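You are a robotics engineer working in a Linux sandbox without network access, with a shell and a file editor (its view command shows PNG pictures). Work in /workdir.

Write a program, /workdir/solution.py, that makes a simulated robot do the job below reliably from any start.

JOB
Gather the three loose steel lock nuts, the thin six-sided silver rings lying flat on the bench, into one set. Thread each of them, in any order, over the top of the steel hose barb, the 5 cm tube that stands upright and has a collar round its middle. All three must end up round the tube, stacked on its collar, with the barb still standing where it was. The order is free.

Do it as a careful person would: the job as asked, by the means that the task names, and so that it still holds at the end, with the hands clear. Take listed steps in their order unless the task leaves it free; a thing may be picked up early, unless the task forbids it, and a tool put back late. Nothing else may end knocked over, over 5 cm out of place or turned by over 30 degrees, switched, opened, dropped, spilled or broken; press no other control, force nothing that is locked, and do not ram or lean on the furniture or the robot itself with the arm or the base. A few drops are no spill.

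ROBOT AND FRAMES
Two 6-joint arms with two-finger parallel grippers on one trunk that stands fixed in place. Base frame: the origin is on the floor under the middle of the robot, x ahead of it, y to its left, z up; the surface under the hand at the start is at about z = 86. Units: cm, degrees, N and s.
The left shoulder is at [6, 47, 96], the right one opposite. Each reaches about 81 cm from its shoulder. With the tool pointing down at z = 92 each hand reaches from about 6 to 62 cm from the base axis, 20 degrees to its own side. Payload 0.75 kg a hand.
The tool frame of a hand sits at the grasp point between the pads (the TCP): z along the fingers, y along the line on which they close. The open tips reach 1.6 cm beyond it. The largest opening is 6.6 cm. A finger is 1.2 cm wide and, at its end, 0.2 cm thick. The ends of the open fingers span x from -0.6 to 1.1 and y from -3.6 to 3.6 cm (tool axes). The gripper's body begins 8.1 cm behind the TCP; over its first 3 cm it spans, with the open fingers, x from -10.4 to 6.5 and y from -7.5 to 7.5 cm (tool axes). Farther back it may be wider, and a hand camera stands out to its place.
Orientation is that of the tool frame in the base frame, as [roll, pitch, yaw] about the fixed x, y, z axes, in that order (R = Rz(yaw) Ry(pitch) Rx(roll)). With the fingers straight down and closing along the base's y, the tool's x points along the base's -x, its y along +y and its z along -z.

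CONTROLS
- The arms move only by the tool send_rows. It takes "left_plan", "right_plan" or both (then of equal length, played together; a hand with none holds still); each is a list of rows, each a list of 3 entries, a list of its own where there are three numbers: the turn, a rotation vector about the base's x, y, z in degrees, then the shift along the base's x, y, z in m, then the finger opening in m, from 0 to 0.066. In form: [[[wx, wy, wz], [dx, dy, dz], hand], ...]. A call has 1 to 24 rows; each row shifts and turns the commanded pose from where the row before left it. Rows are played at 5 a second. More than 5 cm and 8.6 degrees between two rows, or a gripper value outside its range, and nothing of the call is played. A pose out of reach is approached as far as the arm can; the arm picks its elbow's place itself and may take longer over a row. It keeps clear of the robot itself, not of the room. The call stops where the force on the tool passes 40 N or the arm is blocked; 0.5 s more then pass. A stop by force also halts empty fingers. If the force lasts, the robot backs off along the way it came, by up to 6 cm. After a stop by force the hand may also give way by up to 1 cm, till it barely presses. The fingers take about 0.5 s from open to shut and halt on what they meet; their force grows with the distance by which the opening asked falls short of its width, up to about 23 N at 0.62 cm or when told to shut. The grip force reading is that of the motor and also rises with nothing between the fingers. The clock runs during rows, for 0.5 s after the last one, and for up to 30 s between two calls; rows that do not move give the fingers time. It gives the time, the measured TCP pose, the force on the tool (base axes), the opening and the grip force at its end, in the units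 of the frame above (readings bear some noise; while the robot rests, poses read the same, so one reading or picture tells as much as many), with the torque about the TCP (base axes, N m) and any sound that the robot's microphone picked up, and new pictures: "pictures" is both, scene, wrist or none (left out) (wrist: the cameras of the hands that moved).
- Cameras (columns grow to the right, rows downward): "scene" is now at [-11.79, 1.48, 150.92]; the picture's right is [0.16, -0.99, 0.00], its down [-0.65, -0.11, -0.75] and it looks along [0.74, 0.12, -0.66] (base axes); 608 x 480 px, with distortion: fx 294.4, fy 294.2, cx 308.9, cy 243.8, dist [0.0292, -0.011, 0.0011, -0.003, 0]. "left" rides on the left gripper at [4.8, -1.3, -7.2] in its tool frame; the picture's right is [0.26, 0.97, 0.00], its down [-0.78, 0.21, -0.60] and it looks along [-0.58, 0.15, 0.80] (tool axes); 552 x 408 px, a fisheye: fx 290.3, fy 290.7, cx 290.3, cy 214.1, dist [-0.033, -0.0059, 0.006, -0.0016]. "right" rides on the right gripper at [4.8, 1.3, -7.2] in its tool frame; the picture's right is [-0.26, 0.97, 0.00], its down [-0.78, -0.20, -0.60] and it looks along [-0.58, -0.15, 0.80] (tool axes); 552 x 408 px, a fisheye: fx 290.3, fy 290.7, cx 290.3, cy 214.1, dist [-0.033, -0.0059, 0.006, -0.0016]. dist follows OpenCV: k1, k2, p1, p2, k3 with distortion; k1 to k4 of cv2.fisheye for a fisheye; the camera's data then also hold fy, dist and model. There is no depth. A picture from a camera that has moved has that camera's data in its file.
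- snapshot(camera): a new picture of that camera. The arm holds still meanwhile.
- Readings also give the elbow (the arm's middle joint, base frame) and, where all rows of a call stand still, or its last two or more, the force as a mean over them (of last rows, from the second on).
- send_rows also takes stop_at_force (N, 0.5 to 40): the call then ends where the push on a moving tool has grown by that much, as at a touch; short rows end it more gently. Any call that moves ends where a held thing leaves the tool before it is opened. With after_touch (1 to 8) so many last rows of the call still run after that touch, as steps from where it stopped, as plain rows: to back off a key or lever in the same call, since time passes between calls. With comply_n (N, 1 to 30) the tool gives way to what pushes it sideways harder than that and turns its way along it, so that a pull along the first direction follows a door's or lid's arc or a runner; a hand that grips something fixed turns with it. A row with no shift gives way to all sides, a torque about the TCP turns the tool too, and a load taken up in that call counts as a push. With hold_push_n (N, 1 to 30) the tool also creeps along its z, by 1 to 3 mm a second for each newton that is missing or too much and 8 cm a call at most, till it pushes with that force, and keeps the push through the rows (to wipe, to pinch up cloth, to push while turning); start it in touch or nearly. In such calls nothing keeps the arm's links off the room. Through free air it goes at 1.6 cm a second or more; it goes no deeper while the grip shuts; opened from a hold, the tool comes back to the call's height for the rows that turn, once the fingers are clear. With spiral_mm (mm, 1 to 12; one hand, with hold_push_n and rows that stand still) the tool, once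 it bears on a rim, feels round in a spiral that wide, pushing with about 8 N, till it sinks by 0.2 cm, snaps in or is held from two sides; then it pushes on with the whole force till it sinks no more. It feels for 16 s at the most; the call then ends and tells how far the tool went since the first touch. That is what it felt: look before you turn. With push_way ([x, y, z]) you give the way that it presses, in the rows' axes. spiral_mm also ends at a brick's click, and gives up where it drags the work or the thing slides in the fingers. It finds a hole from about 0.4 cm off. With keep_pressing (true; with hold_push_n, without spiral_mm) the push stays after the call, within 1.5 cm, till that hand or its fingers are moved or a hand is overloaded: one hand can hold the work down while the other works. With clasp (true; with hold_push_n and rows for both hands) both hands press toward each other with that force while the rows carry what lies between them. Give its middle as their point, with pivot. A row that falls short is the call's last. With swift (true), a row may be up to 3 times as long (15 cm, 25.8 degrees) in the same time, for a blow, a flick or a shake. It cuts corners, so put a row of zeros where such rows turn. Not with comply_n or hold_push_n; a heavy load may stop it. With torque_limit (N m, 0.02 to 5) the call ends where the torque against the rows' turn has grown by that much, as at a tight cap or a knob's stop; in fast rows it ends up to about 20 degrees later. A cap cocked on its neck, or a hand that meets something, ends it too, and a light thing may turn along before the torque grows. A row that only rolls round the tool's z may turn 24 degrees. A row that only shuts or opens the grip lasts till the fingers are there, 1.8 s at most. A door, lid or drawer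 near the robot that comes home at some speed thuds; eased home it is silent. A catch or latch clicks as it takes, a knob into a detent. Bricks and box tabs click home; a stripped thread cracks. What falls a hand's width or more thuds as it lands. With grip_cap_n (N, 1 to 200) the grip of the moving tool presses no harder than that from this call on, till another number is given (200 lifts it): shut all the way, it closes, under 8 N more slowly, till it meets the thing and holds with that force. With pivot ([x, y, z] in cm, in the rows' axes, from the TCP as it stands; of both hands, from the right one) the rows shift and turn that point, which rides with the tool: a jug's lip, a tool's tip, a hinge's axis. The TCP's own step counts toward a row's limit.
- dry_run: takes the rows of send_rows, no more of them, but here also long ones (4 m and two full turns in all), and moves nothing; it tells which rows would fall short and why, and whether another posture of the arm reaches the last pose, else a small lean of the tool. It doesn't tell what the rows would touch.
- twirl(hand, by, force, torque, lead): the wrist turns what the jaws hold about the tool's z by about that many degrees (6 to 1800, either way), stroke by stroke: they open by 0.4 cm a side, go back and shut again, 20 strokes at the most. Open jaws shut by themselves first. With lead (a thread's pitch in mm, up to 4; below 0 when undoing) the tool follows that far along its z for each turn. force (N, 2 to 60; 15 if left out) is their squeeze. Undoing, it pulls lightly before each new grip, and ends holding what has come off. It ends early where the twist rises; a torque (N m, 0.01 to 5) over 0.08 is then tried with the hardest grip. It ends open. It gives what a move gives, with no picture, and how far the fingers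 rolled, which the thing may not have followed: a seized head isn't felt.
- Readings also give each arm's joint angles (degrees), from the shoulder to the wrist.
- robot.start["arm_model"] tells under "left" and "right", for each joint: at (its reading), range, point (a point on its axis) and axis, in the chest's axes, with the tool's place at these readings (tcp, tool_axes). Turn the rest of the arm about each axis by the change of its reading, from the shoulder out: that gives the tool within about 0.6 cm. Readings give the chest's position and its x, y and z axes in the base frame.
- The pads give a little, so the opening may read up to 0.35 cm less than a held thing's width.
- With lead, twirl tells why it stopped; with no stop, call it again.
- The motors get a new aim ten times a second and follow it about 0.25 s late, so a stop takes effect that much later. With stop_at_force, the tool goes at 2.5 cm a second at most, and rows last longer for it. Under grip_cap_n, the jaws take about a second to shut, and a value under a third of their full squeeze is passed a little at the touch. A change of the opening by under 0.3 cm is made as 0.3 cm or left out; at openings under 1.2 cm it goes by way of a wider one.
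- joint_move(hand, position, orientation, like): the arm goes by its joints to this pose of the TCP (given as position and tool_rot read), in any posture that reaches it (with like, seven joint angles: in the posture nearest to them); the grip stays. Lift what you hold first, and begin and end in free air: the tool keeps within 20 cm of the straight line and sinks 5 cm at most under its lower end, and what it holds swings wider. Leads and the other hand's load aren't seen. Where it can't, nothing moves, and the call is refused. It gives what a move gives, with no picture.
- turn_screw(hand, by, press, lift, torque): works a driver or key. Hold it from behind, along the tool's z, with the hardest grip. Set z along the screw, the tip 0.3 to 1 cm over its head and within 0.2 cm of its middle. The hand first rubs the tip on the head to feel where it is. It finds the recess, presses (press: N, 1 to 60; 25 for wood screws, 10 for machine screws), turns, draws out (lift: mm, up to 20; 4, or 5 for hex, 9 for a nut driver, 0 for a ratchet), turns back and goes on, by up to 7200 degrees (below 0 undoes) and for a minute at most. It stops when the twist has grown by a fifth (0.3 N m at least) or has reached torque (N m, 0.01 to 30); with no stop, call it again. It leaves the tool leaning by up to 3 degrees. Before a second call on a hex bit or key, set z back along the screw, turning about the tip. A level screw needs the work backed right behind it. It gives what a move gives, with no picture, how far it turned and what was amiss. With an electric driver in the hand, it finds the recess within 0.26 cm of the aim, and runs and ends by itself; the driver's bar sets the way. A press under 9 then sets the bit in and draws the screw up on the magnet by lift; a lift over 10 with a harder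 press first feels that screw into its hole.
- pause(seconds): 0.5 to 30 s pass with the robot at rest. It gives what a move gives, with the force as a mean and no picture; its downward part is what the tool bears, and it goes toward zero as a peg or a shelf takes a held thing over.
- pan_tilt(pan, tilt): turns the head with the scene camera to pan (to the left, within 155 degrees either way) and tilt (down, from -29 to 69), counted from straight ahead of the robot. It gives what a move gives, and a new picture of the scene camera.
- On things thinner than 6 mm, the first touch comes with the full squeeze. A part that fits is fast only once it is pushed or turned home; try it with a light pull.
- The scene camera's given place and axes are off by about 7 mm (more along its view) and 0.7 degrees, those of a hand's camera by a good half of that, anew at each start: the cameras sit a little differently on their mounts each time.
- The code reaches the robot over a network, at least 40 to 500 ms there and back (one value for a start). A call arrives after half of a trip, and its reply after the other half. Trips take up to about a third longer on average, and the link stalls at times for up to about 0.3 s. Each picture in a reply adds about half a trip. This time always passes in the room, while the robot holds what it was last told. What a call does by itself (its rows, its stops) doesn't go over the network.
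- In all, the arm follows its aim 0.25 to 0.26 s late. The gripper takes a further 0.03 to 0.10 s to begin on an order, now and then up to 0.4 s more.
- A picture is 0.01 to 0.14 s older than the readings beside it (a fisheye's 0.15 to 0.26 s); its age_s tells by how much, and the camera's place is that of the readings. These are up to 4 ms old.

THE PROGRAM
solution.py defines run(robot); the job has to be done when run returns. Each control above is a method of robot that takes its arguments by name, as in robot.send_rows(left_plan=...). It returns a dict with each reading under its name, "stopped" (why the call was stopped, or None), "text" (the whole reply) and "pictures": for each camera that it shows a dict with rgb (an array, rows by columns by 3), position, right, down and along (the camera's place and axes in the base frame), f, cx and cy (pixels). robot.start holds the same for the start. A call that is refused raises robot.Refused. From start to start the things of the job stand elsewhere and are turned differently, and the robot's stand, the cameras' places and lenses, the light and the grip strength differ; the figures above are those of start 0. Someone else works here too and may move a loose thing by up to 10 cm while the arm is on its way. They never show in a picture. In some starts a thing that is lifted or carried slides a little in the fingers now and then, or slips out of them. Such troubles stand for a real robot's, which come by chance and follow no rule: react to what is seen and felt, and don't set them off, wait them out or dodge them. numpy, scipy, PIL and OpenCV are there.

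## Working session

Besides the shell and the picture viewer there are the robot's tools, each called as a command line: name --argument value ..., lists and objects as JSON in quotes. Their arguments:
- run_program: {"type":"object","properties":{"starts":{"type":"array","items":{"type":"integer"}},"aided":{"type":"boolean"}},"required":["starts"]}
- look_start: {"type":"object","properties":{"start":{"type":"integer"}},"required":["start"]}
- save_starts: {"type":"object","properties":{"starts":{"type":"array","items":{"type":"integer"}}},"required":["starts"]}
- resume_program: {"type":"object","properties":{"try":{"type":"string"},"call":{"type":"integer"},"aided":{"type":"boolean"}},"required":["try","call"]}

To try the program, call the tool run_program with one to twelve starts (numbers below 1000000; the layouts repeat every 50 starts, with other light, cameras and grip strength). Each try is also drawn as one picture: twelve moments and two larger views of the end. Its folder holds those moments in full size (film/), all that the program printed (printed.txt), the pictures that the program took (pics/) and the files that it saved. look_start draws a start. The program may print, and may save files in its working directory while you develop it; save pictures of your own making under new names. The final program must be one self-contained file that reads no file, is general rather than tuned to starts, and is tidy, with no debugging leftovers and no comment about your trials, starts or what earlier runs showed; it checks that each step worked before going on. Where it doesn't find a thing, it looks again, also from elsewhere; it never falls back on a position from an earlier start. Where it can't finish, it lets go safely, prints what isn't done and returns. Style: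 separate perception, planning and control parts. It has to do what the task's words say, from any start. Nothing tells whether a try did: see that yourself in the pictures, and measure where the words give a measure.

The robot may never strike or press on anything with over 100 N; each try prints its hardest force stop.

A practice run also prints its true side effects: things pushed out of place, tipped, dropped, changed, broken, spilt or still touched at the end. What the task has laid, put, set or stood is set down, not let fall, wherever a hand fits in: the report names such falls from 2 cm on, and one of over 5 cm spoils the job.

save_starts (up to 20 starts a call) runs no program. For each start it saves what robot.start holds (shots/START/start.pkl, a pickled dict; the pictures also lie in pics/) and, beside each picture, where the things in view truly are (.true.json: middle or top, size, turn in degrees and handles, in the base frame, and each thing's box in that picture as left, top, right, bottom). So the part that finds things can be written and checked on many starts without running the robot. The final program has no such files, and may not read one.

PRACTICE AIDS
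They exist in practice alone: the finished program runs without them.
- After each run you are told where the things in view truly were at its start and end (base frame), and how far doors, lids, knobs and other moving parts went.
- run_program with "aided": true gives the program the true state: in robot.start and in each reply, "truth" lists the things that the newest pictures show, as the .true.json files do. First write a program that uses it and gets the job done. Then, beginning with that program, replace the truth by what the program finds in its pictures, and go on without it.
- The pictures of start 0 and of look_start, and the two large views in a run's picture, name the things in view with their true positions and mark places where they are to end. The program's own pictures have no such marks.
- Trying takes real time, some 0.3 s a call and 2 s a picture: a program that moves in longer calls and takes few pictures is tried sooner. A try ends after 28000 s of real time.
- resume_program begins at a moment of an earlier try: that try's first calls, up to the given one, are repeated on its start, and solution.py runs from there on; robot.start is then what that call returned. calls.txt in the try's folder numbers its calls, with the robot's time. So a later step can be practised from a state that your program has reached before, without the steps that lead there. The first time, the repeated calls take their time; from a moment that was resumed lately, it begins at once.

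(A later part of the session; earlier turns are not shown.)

View /workdir/v/a.png

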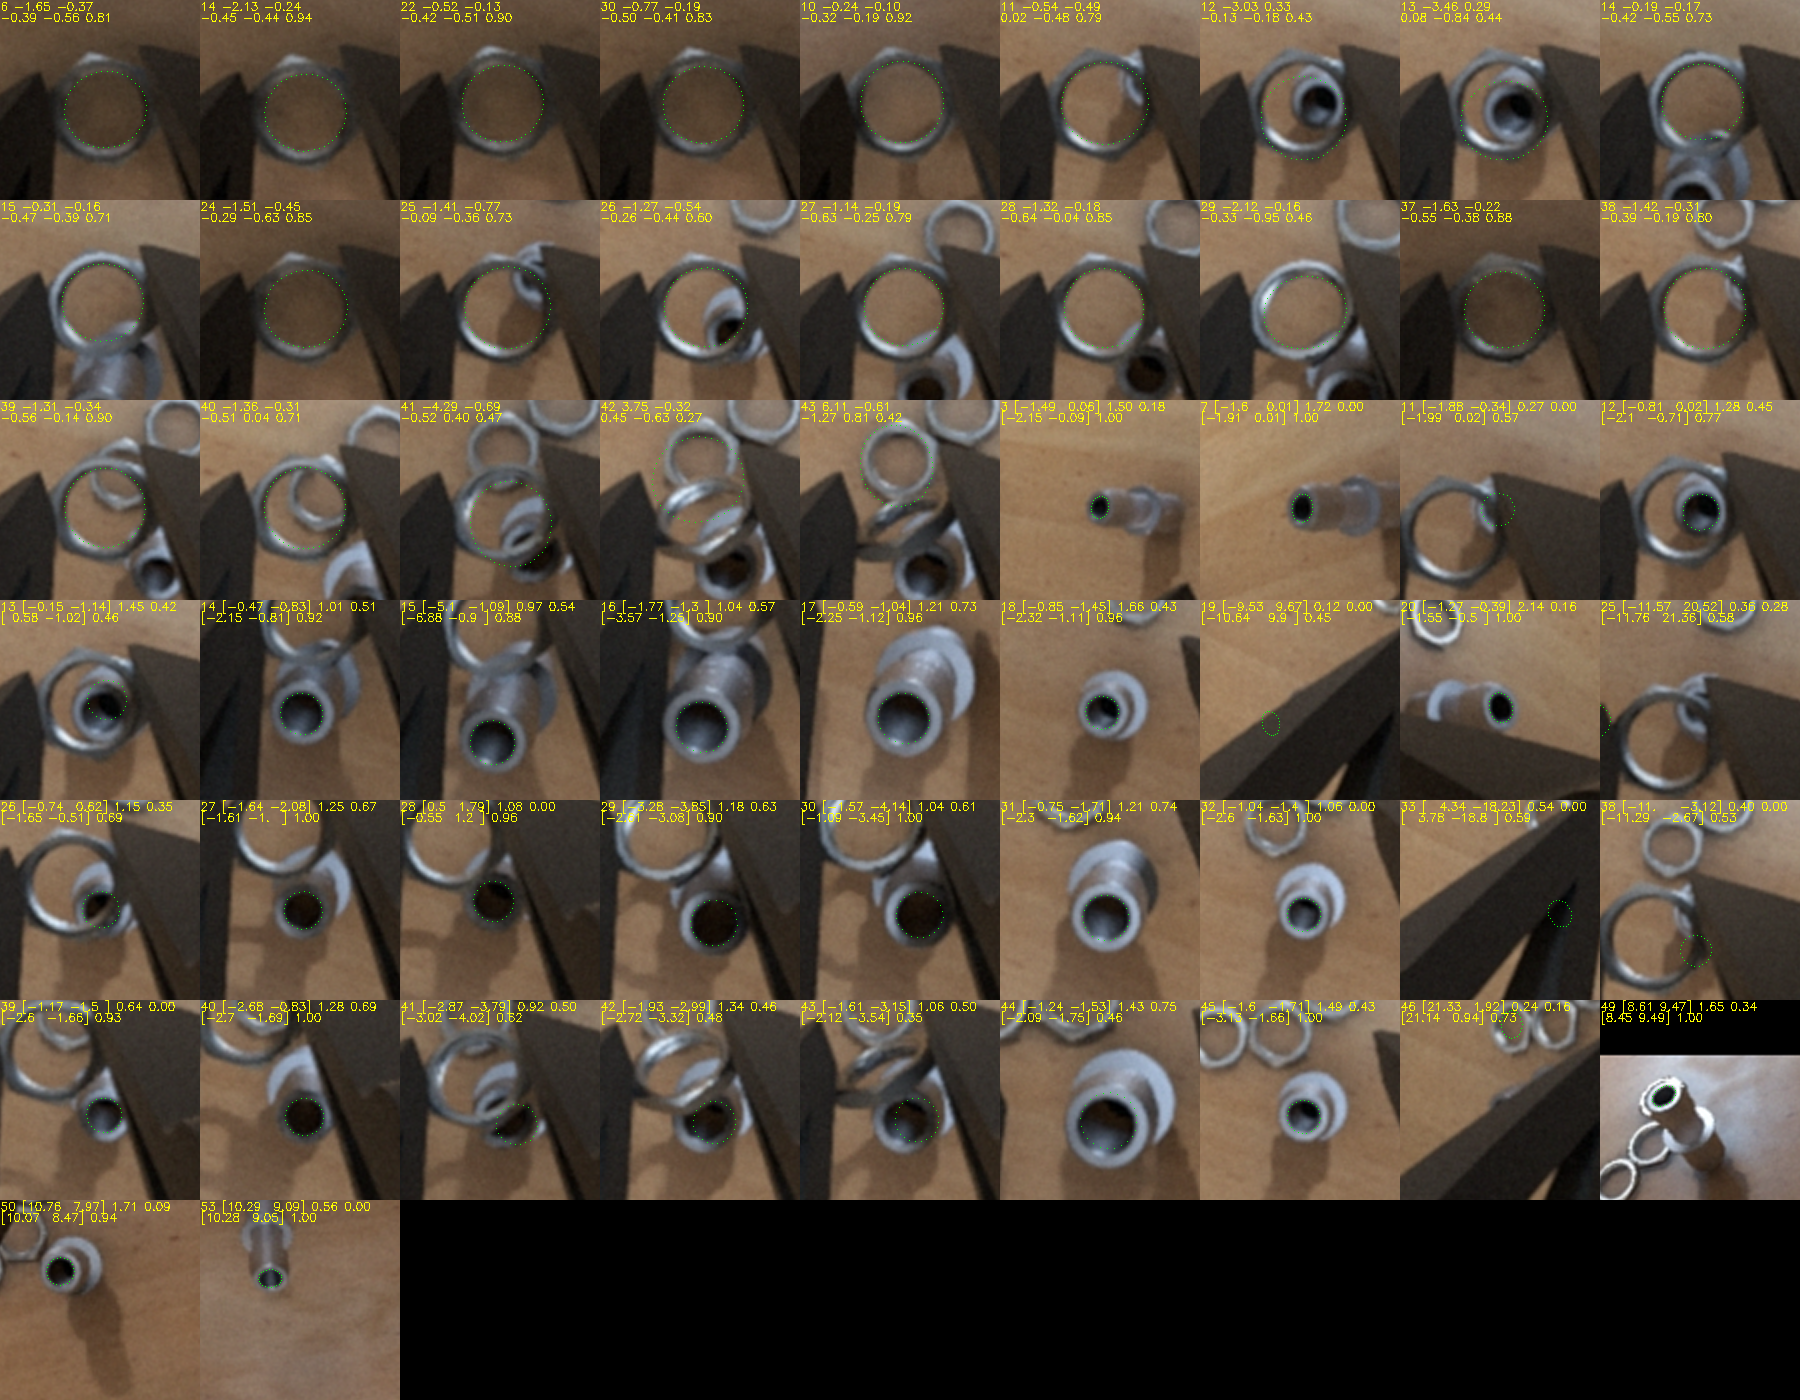

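```bash
cd /workdir; ls; wc -l src/*; cat src/a_base.py src/b_view.py
```

```text
an1.py
an2.py
an3.py
an4.py
an5.py
ba2.py
cam.py
crop.py
dev.py
dims.py
exp1.py
exp2.py
exp3.py
fing.py
kin.py
lay.py
lay2.py
lay3.py
mont.py
pics
runs
sheet.py
shots
solution.py
src
start0
t1.py
t2.py
t3.py
v
  163 src/a_base.py
  216 src/b_view.py
   79 src/c_find.py
  102 src/e_arm.py
   26 src/z_dev.py
  586 total
"""Thread three lock nuts over an upright hose barb.

The hand leans so that its camera looks straight down through the nut that it holds. Each arm is
calibrated on the way from the grain of the bench, and every approach is steered by pictures.
Lengths are in cm, angles in radians, and poses in the base frame unless said otherwise.
"""
from dataclasses import dataclass
from functools import cached_property

import cv2
import numpy as np
from scipy.ndimage import map_coordinates
from scipy.spatial.transform import Rotation

DEG = np.pi / 180
UP = np.array([0.0, 0.0, 1.0])
SIDES = {"right": -1, "left": 1}

BENCH = 86.0
NUT_COUNT = 3
NUT_HEIGHT, NUT_BORE, NUT_FLAT, NUT_CORNER = 0.4, 0.75, 0.9, 1.04
BARB_TOP, BARB_BORE, BARB_LIP = BENCH + 5.1, 0.36, 0.53
COLLAR_TOP, COLLAR_RIM = BENCH + 2.45, 0.9

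# A finger's end in the tool frame, and how its edges run back per cm of its length.
TIP_FRONT, TIP_BACK, TIP_END, TIP_THICKNESS = 0.844, -0.142, 1.635, 0.186
FRONT_SLOPE, BACK_SLOPE, INNER_SLOPE, OUTER_SLOPE = 0.208, -0.344, 0.091, 0.409
WIDE_OPEN = 6.6


# ------------------------------------------------------------------------------------ geometry

def turn(vector):
    """Rotation matrix of a rotation vector."""
    return cv2.Rodrigues(np.array(vector, float))[0]


def turn_vector(matrix):
    return Rotation.from_matrix(matrix).as_rotvec()


def squared_up(columns):
    """The rotation matrix nearest to three rounded axes."""
    return Rotation.from_matrix(np.array(columns, float).T).as_matrix()


def wrap(angle, period=2 * np.pi):
    return (angle + period / 2) % period - period / 2


def spot(xy, height):
    return np.array([xy[0], xy[1], height], float)


def apart(a, b):
    """Horizontal distance between two places."""
    return float(np.hypot(a[0] - b[0], a[1] - b[1]))


def compass(angles):
    """Horizontal unit vectors."""
    angles = np.asarray(angles, float)
    return np.stack([np.cos(angles), np.sin(angles), np.zeros_like(angles)], -1)


def slopes(function, x, step=1e-5):
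    """A vector function's value and its Jacobian."""
    value = function(x)
    return value, np.array([function(x + d) - value for d in step * np.eye(len(x))]).T / step


@dataclass
class Pose:
    R: np.ndarray
    t: np.ndarray

    def __matmul__(self, other):
        return Pose(self.R @ other.R, self.place(other.t))

    def place(self, points):
        return np.asarray(points, float) @ self.R.T + self.t

    def local(self, points):
        return (np.asarray(points, float) - self.t) @ self.R

    def inverse(self):
        return Pose(self.R.T, -self.t @ self.R)

    def shifted(self, shift):
        return Pose(self.R, self.t + shift)


def tool_reading(reply, side):
    angles = reply[side + "_tool_rot"]
    return Pose(Rotation.from_euler("xyz", angles, degrees=True).as_matrix(),
                np.array(reply[side + "_position"], float))


class Chain:
    """Kinematics of one arm, from the model that the robot gives."""

    JOINTS = [0, 1, 3, 4, 5, 6]

    def __init__(self, start, side):
        model = start["arm_model"][side]
        chest = np.array(start["chest position"], float)
        axes = np.array(model["axis"], float)[self.JOINTS]
        self.axes = axes / np.linalg.norm(axes, axis=1, keepdims=True)
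        self.points = np.array(model["point"], float)[self.JOINTS] + chest
        self.zero = np.radians(model["at"])[self.JOINTS]
        self.limits = np.radians(model["range"])[self.JOINTS].T
        self.tool = Pose(squared_up(model["tool_axes"]), model["tcp"] + chest)
        self.shoulder, elbow, wrist = self.points[[1, 2, 4]]
        self.span = np.linalg.norm(elbow - self.shoulder) + np.linalg.norm(wrist - elbow)
        self.wrist = self.tool.local(wrist)

    def _walk(self, joints):
        link, axes, points = Pose(np.eye(3), np.zeros(3)), [], []
        for axis, point, angle in zip(self.axes, self.points, joints - self.zero):
            axes.append(link.R @ axis)
            points.append(link.place(point))
            R = turn(axis * angle)
            link = link @ Pose(R, point - R @ point)
        return link @ self.tool, np.array(axes), np.array(points)

    def pose(self, joints):
        return self._walk(joints)[0]

    def solve(self, goal, seed):
        """The joint angles near the seed that give the pose, or None."""
        joints = np.array(seed, float)
        for _ in range(40):
            pose, axes, points = self._walk(joints)
            error = np.r_[goal.t - pose.t, turn_vector(goal.R @ pose.R.T)]
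            if np.abs(error).max() < 1e-6:
                return joints
            jacobian = np.vstack([np.cross(axes, pose.t - points).T, axes.T])
            step = np.linalg.lstsq(jacobian, error, rcond=None)[0]
            joints += step * min(1.0, 0.4 / np.abs(step).max())
        return None

    def slack(self, goal):
        """How much farther the wrist could be from the shoulder."""
        return self.span - np.linalg.norm(goal.place(self.wrist) - self.shoulder)

    def bearing(self, place):
        return np.arctan2(*(place[:2] - self.shoulder[:2])[::-1])

    def posture(self, goal, margin=6 * DEG):
        """Elbow-up joint angles for a hand that points downward, or None if out of range."""
        if self.slack(goal) < 0.6:
            return None
        bearing = self.bearing(goal.place(self.wrist))
        roll = wrap(bearing + np.pi - np.arctan2(goal.R[1, 0], goal.R[0, 0]))
        joints = self.solve(goal, [bearing, 20 * DEG, 80 * DEG, 0.0, 70 * DEG, roll])
        if joints is None:
            return None
        joints = wrap(joints)
        low, high = self.limits
        in_range = np.all((joints > low + margin) & (joints < high - margin))
        return joints if in_range and joints[4] > 15 * DEG else None


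# ---------------------------------------------------------------------------------- perception

class View:
    """A fisheye picture and the pose of the camera that took it."""

    def __init__(self, picture, pose):
        self.rgb = picture["rgb"].astype(np.float32)
        self.focal = np.array([picture["f"], picture["fy"]])
        self.middle = np.array([picture["cx"], picture["cy"]])
        self.dist = np.r_[picture["dist"][::-1], 1.0]
        self.pose = pose

    def project(self, points, pose=None):
        local = (pose or self.pose).local(points)
        radius = np.hypot(local[..., 0], local[..., 1]) + 1e-12
        angle = np.arctan2(radius, local[..., 2])
        scale = angle * np.polyval(self.dist, angle ** 2) / radius
        return local[..., :2] * scale[..., None] * self.focal + self.middle

    def on_level(self, pixels, height, pose=None):
        """Where the rays of these pixels meet a level plane."""
        pose = pose or self.pose
        flat = (pixels - self.middle) / self.focal
        angle = bent = np.linalg.norm(flat, axis=-1, keepdims=True) + 1e-12
        for _ in range(6):
            angle = bent / np.polyval(self.dist, angle ** 2)
        rays = np.concatenate([flat * np.sin(angle) / bent, np.cos(angle)], -1) @ pose.R.T
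        return pose.t + rays * (height - pose.t[2]) / rays[..., 2:]

    def from_above(self, image, centre, cells, step, border=np.nan):
        """The image laid out on a level grid round centre; columns run along x, rows along y."""
        ticks = np.arange(-cells, cells + 1) * step
        x, y = np.meshgrid(ticks, ticks)
        pixels = self.project(np.dstack([x, y, 0 * x]) + centre).astype(np.float32)
        return cv2.remap(image, pixels, None, cv2.INTER_LINEAR, borderValue=border)

    @cached_property
    def light(self):
        return np.log(self.rgb.mean(2) + 10)

    @cached_property
    def blueness(self):
        return blurred(np.log((self.rgb[..., 2] + 10) / (self.rgb[..., 0] + 10)), 0.7)

    @cached_property
    def steel(self):
        """High on steel, which is bluer than wood in the shade and brighter in the glare."""
        return 0.75 * self.blueness + 0.5 * blurred(self.light, 0.7)

    @cached_property
    def grain(self):
        """The fine pattern of the wood; NaN on the fingers and in burnt-out glare."""
        grey = blurred(self.rgb.mean(2), 1.5)
        usable = ((grey > 0.4 * np.percentile(grey, 70)) & (grey < 245)).astype(np.uint8)
        usable = cv2.erode(usable, np.ones((11, 11), np.uint8), borderValue=0)
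        grain = np.clip(blurred(self.light, 0.8) - blurred(self.light, 3.0), -0.04, 0.04)
        return np.where(usable, grain, np.float32("nan"))


def blurred(image, sigma):
    return cv2.GaussianBlur(image, (0, 0), sigma)


def sample(image, pixels):
    return map_coordinates(image, [pixels[..., 1], pixels[..., 0]], order=1, mode="nearest")


def summit(before, at, after):
    """Offset of a parabola's top from the middle one of three samples."""
    return np.clip((before - after) / (2 * np.minimum(before + after - 2 * at, -1e-9)), -1, 1)


def edge_normals(view, points, tangents, pose=None):
    pixels = view.project(points, pose)
    along = view.project(points + 0.01 * tangents, pose) - pixels
    along /= np.linalg.norm(along, axis=1, keepdims=True)
    return pixels, along[:, ::-1] * [-1, 1]


def fit_outline(view, image, outline, spread, reaches):
    """Fit outline(x) -> (points, tangents) to the edges at which the image rises.

    Seen from the camera, the brighter side lies to the right of each tangent. x starts at zero
    and is expected within spread. Gives x and the share of the outline that lies on an edge.
    """
    x, spread = np.zeros(len(spread)), np.asarray(spread, float)
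    for reach in reaches:
        pixels, normals = edge_normals(view, *outline(x))
        offsets = np.arange(-reach - 0.75, reach + 0.76, 0.25)
        profile = sample(image, pixels[:, None] + offsets[:, None] * normals[:, None])
        rise, rows = profile[:, 6:] - profile[:, :-6], np.arange(len(pixels))
        best = np.clip(rise.argmax(1), 1, rise.shape[1] - 2)
        found = offsets[best + 3] + 0.25 * summit(*(rise[rows, best + d] for d in (-1, 0, 1)))
        edges = pixels + found[:, None] * normals
        strength = np.clip(rise[rows, best] / 0.05, 0, 1)

        def misses(y):
            return ((view.project(outline(y)[0]) - edges) * normals).sum(1)

        for _ in range(3):
            miss, jacobian = slopes(misses, x)
            weighted = jacobian.T * strength / (1 + (4 * miss / reach) ** 2) / 0.5 ** 2
            x = x - np.linalg.solve(weighted @ jacobian + np.diag(spread ** -2),
                                    weighted @ miss + x / spread ** 2)
    return x, float(np.mean(strength * (np.abs(misses(x)) < 1.0)))


def finger_outline(width):
    """The edges of both fingers against the bench, in the tool frame."""
    points, tangents = [], []
    for side in (-1, 1):
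        y = side * width / 2
        edges = [((TIP_FRONT, y), (TIP_BACK - TIP_FRONT, 0, 0), np.linspace(0.2, 0.8, 8), side),
                 ((TIP_BACK, y), (BACK_SLOPE, side * INNER_SLOPE, -1), np.linspace(0.3, 3, 14), side),
                 ((TIP_FRONT, y + side * TIP_THICKNESS), (FRONT_SLOPE, side * OUTER_SLOPE, -1),
                  np.linspace(0.3, 2.5, 14), -side)]
        for begin, way, lengths, sense in edges:
            points += [spot(begin, TIP_END) + length * np.array(way) for length in lengths]
            tangents += [sense * np.array(way, float)] * len(lengths)
    return np.array(points), np.array(tangents)


def find_mount(picture, tool, width):
    """The camera's pose in the tool frame, from where it sees the fingers; and the fit's share."""
    given = Pose(squared_up([picture[key] for key in ("right", "down", "along")]),
                 np.array(picture["position"], float))
    view = View(picture, tool.inverse() @ given)
    points, tangents = finger_outline(width)
    normals = edge_normals(view, points, tangents)[1]
    ticks = np.arange(-1.5, 1.51, 0.1)
    shifts = np.stack(np.meshgrid(ticks, ticks, ticks), -1).reshape(-1, 3)
    pixels, soft = view.project(points + shifts[:, None]), blurred(view.light, 1.5)
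    rise = sample(soft, pixels + 2 * normals) - sample(soft, pixels - 2 * normals)
    shift = shifts[rise.sum(1).argmax()]

    def moved(x):
        return Pose(turn(x[3:]), shift + x[:3])

    x, share = fit_outline(view, blurred(view.rgb.mean(2), 0.7) / 200,
                           lambda x: (moved(x).place(points), tangents),
                           [0.3] * 3 + [0.4 * DEG] * 3, (6, 4, 3, 3))
    return moved(x).inverse() @ view.pose, share


def match_grain(first, second, search=14, patch=16, cells=240):
    """Pixels of two views that show the same spots of the bench."""
    step = (max(first.pose.t[2], second.pose.t[2]) - BENCH) / first.focal[0]
    centre = spot((first.pose.t + second.pose.t) / 2, BENCH)
    one, two = (view.from_above(view.grain, centre, cells, step) for view in (first, second))
    edge, pairs = patch + search, []
    for row in range(edge, 2 * cells - edge, 22):
        for column in range(edge, 2 * cells - edge, 22):
            piece = one[row - patch:row + patch + 1, column - patch:column + patch + 1]
            field = two[row - edge:row + edge + 1, column - edge:column + edge + 1]
            if np.isnan(piece).any() or np.isnan(field[search:-search, search:-search]).any():
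                continue
            likeness = cv2.matchTemplate(np.nan_to_num(field), piece, cv2.TM_CCOEFF_NORMED)
            _, best, _, (i, j) = cv2.minMaxLoc(likeness)
            if best > 0.45 and 0 < i < 2 * search and 0 < j < 2 * search:
                fine = summit(*likeness[j, i - 1:i + 2]), summit(*likeness[j - 1:j + 2, i])
                here = np.array([column, row]) - cells
                pairs.append([spot(here, 0), spot(here + fine + (i - search, j - search), 0)])
    pairs = np.reshape(pairs, (-1, 2, 3)) * step + centre
    return first.project(pairs[:, 0]), second.project(pairs[:, 1])


class Eye:
    """A hand's camera. It learns by how much the arm's joints truly lie off their readings."""

    PRIOR = np.array([0.3, 0.6, 0.8, 3.0, 3.0, 3.0]) * DEG
    PLAY = np.array([0.08, 0.06, 0.06, 0.1, 0.1, 0.1]) * DEG
    DRIFT = np.array([0.005, 0.03, 0.03, 0.03, 0.03, 0.03]) * DEG

    def __init__(self, chain):
        self.chain = chain
        self.mount = None
        self.offsets = np.zeros(6)
        self.doubt = np.diag(self.PRIOR ** 2)
        self.last = None

    def camera(self, joints):
        return self.chain.pose(joints) @ self.mount

    def see(self, picture, joints):
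        """Place a picture that was taken at these joint readings, and learn from it."""
        view = View(picture, self.camera(joints + self.offsets))
        if self.last is not None:
            self._learn(*self.last, view, joints)
        self.last = view, joints
        return view

    def _learn(self, old, old_joints, new, new_joints):
        """Make the two views agree on the bench; x holds the offsets and each view's play."""
        old_pixels, new_pixels = match_grain(old, new)
        if len(old_pixels) < 20:
            return

        def misses(x):
            points = old.on_level(old_pixels, BENCH, self.camera(old_joints + x[:6] + x[6:12]))
            return (new.project(points, self.camera(new_joints + x[:6] + x[12:])) - new_pixels).ravel()

        prior = np.diag(np.r_[np.zeros(6), self.PLAY ** -2, self.PLAY ** -2])
        prior[:6, :6] = np.linalg.inv(self.doubt + np.diag(self.DRIFT ** 2))
        x = expected = np.r_[self.offsets, np.zeros(12)]
        for tolerance in (8, 4, 2, 1, 0.6, 0.4, 0.4):
            miss, jacobian = slopes(misses, x)
            distance = np.hypot(miss[::2], miss[1::2])
            weighted = jacobian.T * np.repeat(1 / (1 + (distance / tolerance) ** 2) ** 2, 2) / 0.6 ** 2
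            information = weighted @ jacobian + prior
            x = x - np.linalg.solve(information, weighted @ miss + prior @ (x - expected))
        self.note = (len(distance), int(np.sum(distance < 0.7)), float(np.median(distance)), x[6:] / DEG)  # DEV
        if np.sum(distance < 0.7) >= max(15, 0.4 * len(distance)):
            self.offsets, self.doubt = x[:6], np.linalg.inv(information)[:6, :6]
            new.pose = self.camera(new_joints + self.offsets)
```

```bash
cd /workdir; cat src/c_find.py src/e_arm.py src/z_dev.py dev.py sheet.py; cat exp1.py
```

```text
def ring_response(plan, step, ring, others):
    """How much brighter than at the other radii a level picture is on a ring round each cell."""
    def around(way, radius):
        shift = np.c_[np.eye(2), -way[:2] * radius / step]
        return cv2.warpAffine(plan, shift, plan.shape, borderValue=np.nan)

    rises = [around(way, ring) - np.max([around(way, radius) for radius in others], axis=0)
             for way in compass(np.arange(20) * np.pi / 10)]
    return np.sort(np.nan_to_num(rises), axis=0)[1:15].mean(0)


def find_rings(view, image, centre, extent, ring, others, least):
    """Places and scores of the rings on the level of centre within extent of it, best first."""
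    step = (view.pose.t[2] - centre[2]) / view.focal[0]
    cells = int((extent + max(ring, *others)) / step) + 2
    response = ring_response(view.from_above(image, centre, cells, step), step, ring, others)
    size = 2 * int(1.2 / step) + 1
    tops = (response >= cv2.dilate(response, np.ones((size, size), np.uint8))) & (response > least)
    found = []
    for row, column in np.argwhere(tops[1:-1, 1:-1]) + 1:
        fine = summit(*response[row, column - 1:column + 2]), summit(*response[row - 1:row + 2, column])
        place = centre + spot((np.array([column, row]) + fine - cells) * step, 0)
        if apart(place, centre) < extent:
            found.append((place, float(response[row, column])))
    return sorted(found, key=lambda entry: -entry[1])


def find_nuts(view, near, extent, height=BENCH + 0.3, least=0.05):
    return find_rings(view, view.steel, spot(near, height), extent, 0.85, (0.4, 1.3), least)


def find_bores(view, near, extent, least=0.25):
    """Dark round spots at the height of the barb's top."""
    return find_rings(view, blurred(view.light, 0.7), spot(near, BARB_TOP), extent, 0.52, (0.15,), least)


def circle(centre, ahead, aside, angles):
    """Points and tangents of an ellipse; ahead and aside are its half axes."""
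    cos, sin = np.cos(angles)[:, None], np.sin(angles)[:, None]
    return centre + cos * ahead + sin * aside, cos * aside - sin * ahead


AROUND = np.arange(48) * np.pi / 24


def fit_bore(view, top):
    """The middle of the barb's top from the edge of its bore, and the fit's share."""
    def outline(x):
        radius = BARB_BORE + x[2]
        return circle(top + spot(x, 0), radius * compass(0.0), radius * compass(np.pi / 2), AROUND)

    x, share = fit_outline(view, blurred(view.light, 0.7), outline, (0.15, 0.15, 0.02), (3, 2, 1.5))
    return top + spot(x, 0), share


def fit_hole(view, middle, ahead, aside):
    """The hole of a held nut over bare wood: its middle, its length along ahead, the fit's share."""
    inside = view.project(np.vstack([circle(middle, r * ahead, r * aside, AROUND)[0] for r in (0.1, 0.3)]))
    light = blurred(view.light, 0.7)
    unlike = np.hypot(view.blueness - np.median(sample(view.blueness, inside)),
                      0.4 * (light - np.median(sample(light, inside))))

    def rim(shift, radius):
        points = circle(middle + shift * ahead, radius * ahead, radius * aside, AROUND)[0]
        return np.sqrt(sample(unlike, view.project(points))).mean()

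    shift = max(np.arange(-0.6, 0.61, 0.03), key=lambda s: rim(s, 0.8) - rim(s, 0.6))

    def centre(x):
        return middle + (shift + x[0]) * ahead + x[1] * aside

    def outline(x):
        radius = NUT_BORE + x[2]
        return circle(centre(x), (radius + x[3]) * ahead, radius * aside, AROUND)

    x, share = fit_outline(view, unlike, outline, (0.2, 0.04, 0.03, 0.1), (4, 2.5, 2))
    return centre(x), x[2], x[3], share


# ------------------------------------------------------------------------------------- control

class Trouble(Exception):
    """A step did not work out; the job may go on with another try."""


class Arm:
    """One arm with its hand and camera. Goals are true poses; play and friction are made up for."""

    LAG = np.array([[-0.2, -2.0, -0.75, -0.4, -0.4, -0.4], [0.2, -0.25, -0.15, 0.4, 0.4, 0.4]]) * DEG
    ROWS = 24

    def __init__(self, robot, side):
        self.robot, self.side = robot, side
        self.chain = Chain(robot.start, side)
        self.eye = Eye(self.chain)
        self.lag = self.LAG.copy()
        self._read(robot.start)
        self.command = self.joints
        self.opening = min(self.width, WIDE_OPEN)

    @property
    def pose(self):
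        return self.chain.pose(self.joints + self.eye.offsets)

    def _read(self, reply):
        angles = np.radians(reply[self.side + "_joint angles"])[Chain.JOINTS]
        joints = self.chain.solve(tool_reading(reply, self.side), angles)
        self.joints = angles if joints is None else joints
        self.width = reply[self.side + "_width"]
        self.reply = reply

    def rise_to(self, height):
        """Go straight up by an absolute command, which also tells what the arm now aims at."""
        pose = self.chain.pose(self.joints)
        pose = pose.shifted(UP * max(0.0, height - pose.t[2]))
        self.command = self.chain.solve(pose, self.joints)
        angles = Rotation.from_matrix(pose.R).as_euler("xyz", degrees=True)
        self._read(self.robot.joint_move(hand=self.side, position=pose.t.tolist(),
                                         orientation=angles.tolist()))

    def _play(self, path, openings=None, look=False):
        """Send one row for each of these joint commands."""
        poses = [self.chain.pose(joints) for joints in [self.command, *path]]
        openings = [self.opening] * len(path) if openings is None else openings
        rows = [[(turn_vector(b.R @ a.R.T) / DEG).tolist(), ((b.t - a.t) / 100).tolist(), float(opening / 100)]
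                for a, b, opening in zip(poses, poses[1:], openings)]
        for first in range(0, len(rows), self.ROWS):
            pictures = "wrist" if look and first + self.ROWS >= len(rows) else "none"
            plan = {self.side + "_plan": rows[first:first + self.ROWS]}
            self._read(self.robot.send_rows(pictures=pictures, **plan))
            if self.reply["stopped"]:
                self.command = self.joints
                raise Trouble(f"the {self.side} arm was stopped: {self.reply['stopped']}")
        self.command = path[-1]

    def move(self, goal, pace=3.0, free=True):
        """Go to the pose at pace cm a row. Only moves in free air teach the joints' lag."""
        target = self.chain.posture(goal, 0.0)
        if target is None:
            raise Trouble(f"the {self.side} arm cannot reach {goal.t.round(1)}")
        target = target - self.eye.offsets
        moving = np.abs(target - self.joints) > 0.04 * DEG
        way = (target > self.joints).astype(int), np.arange(6)
        begin = np.where(moving, self.joints + self.lag[way], self.command)
        end = np.where(moving, target + self.lag[way], self.command)
        probes = [self.chain.pose(joints) for joints in np.linspace(begin, end, 9)]
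        count = 8 * max(max(np.linalg.norm(b.t - a.t) / pace,
                            np.linalg.norm(turn_vector(b.R @ a.R.T)) / (7.5 * DEG))
                        for a, b in zip(probes, probes[1:]))
        self._play([*np.linspace(begin, end, int(count) + 2), end])
        if free:
            self.lag[way] += 0.7 * moving * np.clip(target - self.joints, -DEG, DEG)
        note("move", self, (target - self.joints) / DEG, goal)  # DEV

    def settle(self, goal, point, tolerance, pace=1.0):
        """Bring a point of the tool over its place in the goal, to within the tolerance."""
        for _ in range(6):
            self.move(goal, pace)
            miss = self.pose.place(point) - goal.place(point)
            if abs(miss[2]) < 0.3:
                if np.hypot(*miss[:2]) < tolerance:
                    return True
                goal = goal.shifted(UP * miss[2])
        return False

    def ease(self):
        """Aim at where the arm is, so that it no longer presses on what it touches."""
        self._play([self.joints + self.lag.mean(0)] * 2)

    def set_fingers(self, opening, pace=WIDE_OPEN):
        steps = np.linspace(self.width, opening, int(abs(opening - self.width) / pace) + 2)[1:]
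        self.opening = opening
        self._play([self.command] * (len(steps) + 1), [*steps, opening])

    def look(self):
        self._play([self.command], look=True)
        view = self.eye.see(self.reply["pictures"][self.side], self.joints)
        note("look", self, view)  # DEV
        return view


import pickle as _pickle, sys as _sys, os as _os
np.set_printoptions(precision=2, suppress=True, linewidth=220)
_LOG = []
_TRUTH = {}
def note(kind, *a):
    who = _sys._getframe(2).f_code.co_name
    if kind == "move":
        arm, err, goal = a
        p = arm.pose; tip = np.array([0, 0, TIP_END])
        print(f"{arm.reply['t']:6.1f} {arm.side[0]} {who:10.10s} tip", p.place(tip), "miss", p.place(tip) - goal.place(tip), "q", err, f"w {arm.width:.2f}", arm.reply[arm.side + "_ft_force"])
    elif kind == "look":
        arm, v = a
        pic = arm.reply["pictures"][arm.side]; n = getattr(arm.eye, "note", None); arm.eye.note = None
        truth = [t for t in arm.reply.get("truth") or [] if t["name"] in ("steel lock nut", "steel hose barb")]
        _LOG.append(dict(who=who, side=arm.side, t=arm.reply["t"], R=v.pose.R, p=v.pose.t, width=arm.width, truth=truth, joints=arm.joints, offsets=arm.eye.offsets,
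                         mount=(arm.eye.mount.R, arm.eye.mount.t), pic={k: x for k, x in pic.items() if k != "rgb"}, png=cv2.imencode(".png", pic["rgb"])[1]))
        print(f"{arm.reply['t']:6.1f} {arm.side[0]} LOOK {len(_LOG) - 1} {who} off", arm.eye.offsets / DEG, n and (n[:2], round(n[2], 2)), n[3][6:] if n else "", f"w {arm.width:.2f}",
              [(t["name"][-3:], *t["centre"], t["tilt"]) for t in truth if apart(t["centre"], arm.pose.t) < 4])
    else:
        print("      ", kind, *a)
_run = run
def run(robot):
    try:
        _run(robot)
    finally:
        _pickle.dump(_LOG, open("log.pkl", "wb"))
import pickle, glob, json, time, sys
exec(''.join(open(f).read() for f in sorted(glob.glob('/workdir/src/[a-y]_*.py'))))
np.set_printoptions(precision=2,suppress=True,linewidth=220)
def loadpic(path):
    p=json.load(open(path.replace('.png','.json'))); p['rgb']=cv2.imread(path)[...,::-1].copy(); return p
def ppose(p): return Pose(squared_up([p[k] for k in('right','down','along')]),np.array(p['position']))
def grid(A,n,out):
    A=list(A)
    while len(A)%n: A.append(A[0]*0)
    cv2.imwrite(out,np.vstack([np.hstack(A[k:k+n]) for k in range(0,len(A),n)]))
def tile(v,p,half,cells,txt=''):
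    im=v.from_above(v.rgb,p,cells,half/cells,0)[...,::-1].clip(0,255).astype(np.uint8).copy()
    for k,l in enumerate(txt.split('\n')): cv2.putText(im,l,(0,10+11*k),0,.35,(0,255,255))
    return im
def load(run):
    d=glob.glob(f'/workdir/runs/{int(run):03d}_*')[0]; L=pickle.load(open(d+'/log.pkl','rb'))
    for e in L: e['run']=int(run)
    return L
def view(e):
    return View(dict(e['pic'],rgb=cv2.imdecode(e['png'],1)),Pose(e['R'],e['p']))
def toolof(e): return Pose(e['R'],e['p'])@Pose(*e['mount']).inverse()
def zoom(v,p,r=50,s=2,txt=''):
    u=v.project(p); M=np.float32([[s,0,-(u[0]-r)*s+(s-1)/2],[0,s,-(u[1]-r)*s+(s-1)/2]])
    im=cv2.warpAffine(v.rgb[...,::-1].astype(np.uint8),M,(int(2*r*s),int(2*r*s)),flags=cv2.INTER_CUBIC)
    for k,l in enumerate(txt.split('\n')): cv2.putText(im,l,(0,10+11*k),0,.38,(0,255,255))
    return im
def note(*a): pass
from dev import *
L=load(sys.argv[1]); a,b=(int(sys.argv[2]),int(sys.argv[3])) if len(sys.argv)>2 else (0,999)
r=int(sys.argv[4]) if len(sys.argv)>4 else 50
grid([zoom(view(e),toolof(e).place([0,0,1.5]),r,100/r,f"{k} {e['side'][0]} {e['who']}\nz{toolof(e).place([-.14,0,1.63])[2]:.2f} w{e['width']:.2f}") for k,e in enumerate(L) if a<=k<b],8,'v/a.png')
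LEAN = 27 * DEG
def attitude(heading, lean):
    return turn(UP * heading) @ turn([0, -lean, 0]) @ np.diag([1.0, -1.0, -1.0])
def seat(lean):
    return np.array([TIP_BACK, 0, TIP_END]) + np.interp(lean, [0, LEAN], [0.49, 0.15]) * np.array([np.cos(lean), 0, np.sin(lean)])
def stance(place, heading, lean=LEAN, point=None):
    R = attitude(heading, lean)
    return Pose(R, place - R @ (seat(lean) if point is None else point))
def run(robot):
    T = robot.start["truth"]
    nuts = [t for t in T if t["name"] == "steel lock nut"]; barb = np.array([t for t in T if t["name"] == "steel hose barb"][0]["centre"])
    arms = {s: Arm(robot, s) for s in SIDES}
    for s, a in arms.items():
        a.eye.mount, share = find_mount(robot.start["pictures"][s], tool_reading(robot.start, s), a.width)
        a.eye.see(robot.start["pictures"][s], a.joints)
        a.rise_to(106)
    def park(a):
        p = np.array([27, 36 * SIDES[a.side], 102.]); a.move(stance(p, a.chain.bearing(p) + SIDES[a.side] * 30 * DEG))
    for a in arms.values(): park(a)
    count = 0
    for s, a in arms.items():
        for x, y in [(24, 22), (24, 17), (24, 4), (35, 4), (35, 20), (46, 20), (46, 6)]:
            p = np.array([x, y * SIDES[s], 97.]); a.move(stance(p, a.chain.bearing(p) + SIDES[s] * 30 * DEG)); a.look()
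        todo = list(nuts)
        for t in todo:
            p = spot(t["centre"], BENCH)
            if apart(p, a.chain.shoulder) > 65 or apart(barb, a.chain.shoulder) > 64: continue
            nuts.remove(t)
            want = a.chain.bearing(p) + SIDES[s] * 45 * DEG
            head = want + wrap(np.radians(t["yaw"]) - want, 60 * DEG)
            a.set_fingers(3.3)
            a.move(stance(p + 7 * UP, head))
            ok = True
            for h in (7, 3, 1.0):
                a.settle(stance(p + h * UP, head), seat(LEAN), .1)
                v = a.look(); R = find_rings(v, p + .3 * UP, 11, NUT_RING, .04)
                R = sorted(R, key=lambda r: apart(r[0], p)); print("rings", R[:2])
                if not R or apart(R[0][0], p) > 1.5: ok = False; break
                p = spot(R[0][0], BENCH)
            if not ok:
                a.move(stance(p + 12 * UP, head)); a.set_fingers(6.6); a.look()
                new = [n for n in a.reply["truth"] if n["name"] == "steel lock nut" and n["centre"][2] < 87 and all(apart(n["centre"], m["centre"]) > 1 for m in todo + nuts)]
                todo += new; nuts += new; continue
            a.settle(stance(p + .8 * UP, head), seat(LEAN), .06)
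            a.move(stance(p - .2 * UP, head), .2, False); a.ease()
            a.set_fingers(0.9, .45); print("grip", a.width, a.reply[s + "_finger_force"]); a.set_fingers(0, .45); print("grip", a.width, a.reply[s + "_finger_force"])
            a.move(stance(p + 2 * UP, head), .5, False); v = a.look()
            R = find_rings(v, a.pose.place(seat(LEAN)) + .3 * UP, .6, NUT_RING, .02); print("held", R, [a.pose.local(r[0] - .3 * UP) for r in R], seat(LEAN))
            a.move(stance(p + 8 * UP, head))
            if a.width < 1: continue
            hold = a.pose.local(R[0][0]) if 0 else seat(LEAN)
            b = spot(barb, BARB_TOP); head = a.chain.bearing(b) + SIDES[s] * 30 * DEG
            a.move(stance(b + 3 * UP, head))
            for h in (3, 1.5, .6):
                a.settle(stance(b + h * UP, head, point=hold), hold, .06)
                v = a.look(); R = find_rings(v, a.pose.place(hold) + .3 * UP, .5, NUT_RING, .02)
                if R: hold = a.pose.local(R[0][0] - .3 * UP)
                B = find_rings(v, b, .7, LIP_RING, .02); print("held", R, hold, "barb", B)
                if B: b = B[0][0]
            a.settle(stance(b + .5 * UP, head, point=hold), hold, .05)
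            for z in (BARB_TOP - .5, BARB_TOP - 1.3, COLLAR_TOP + count * .4 + .25):
                a.move(stance(spot(b, z), head, point=hold), .2); a.look()
            a.set_fingers(3.6, .45); a.look()
            a.move(stance(b + 2.5 * UP, head), .7); a.look(); count += 1
            a.set_fingers(6.6)
            for d in (-9, 9):
                try:
                    a.move(stance(b + 2.5 * UP + d * compass(head + np.pi / 2), head)); a.look()
                except Trouble: pass
        a.move(a.pose.shifted(UP * 4)); park(a)
```

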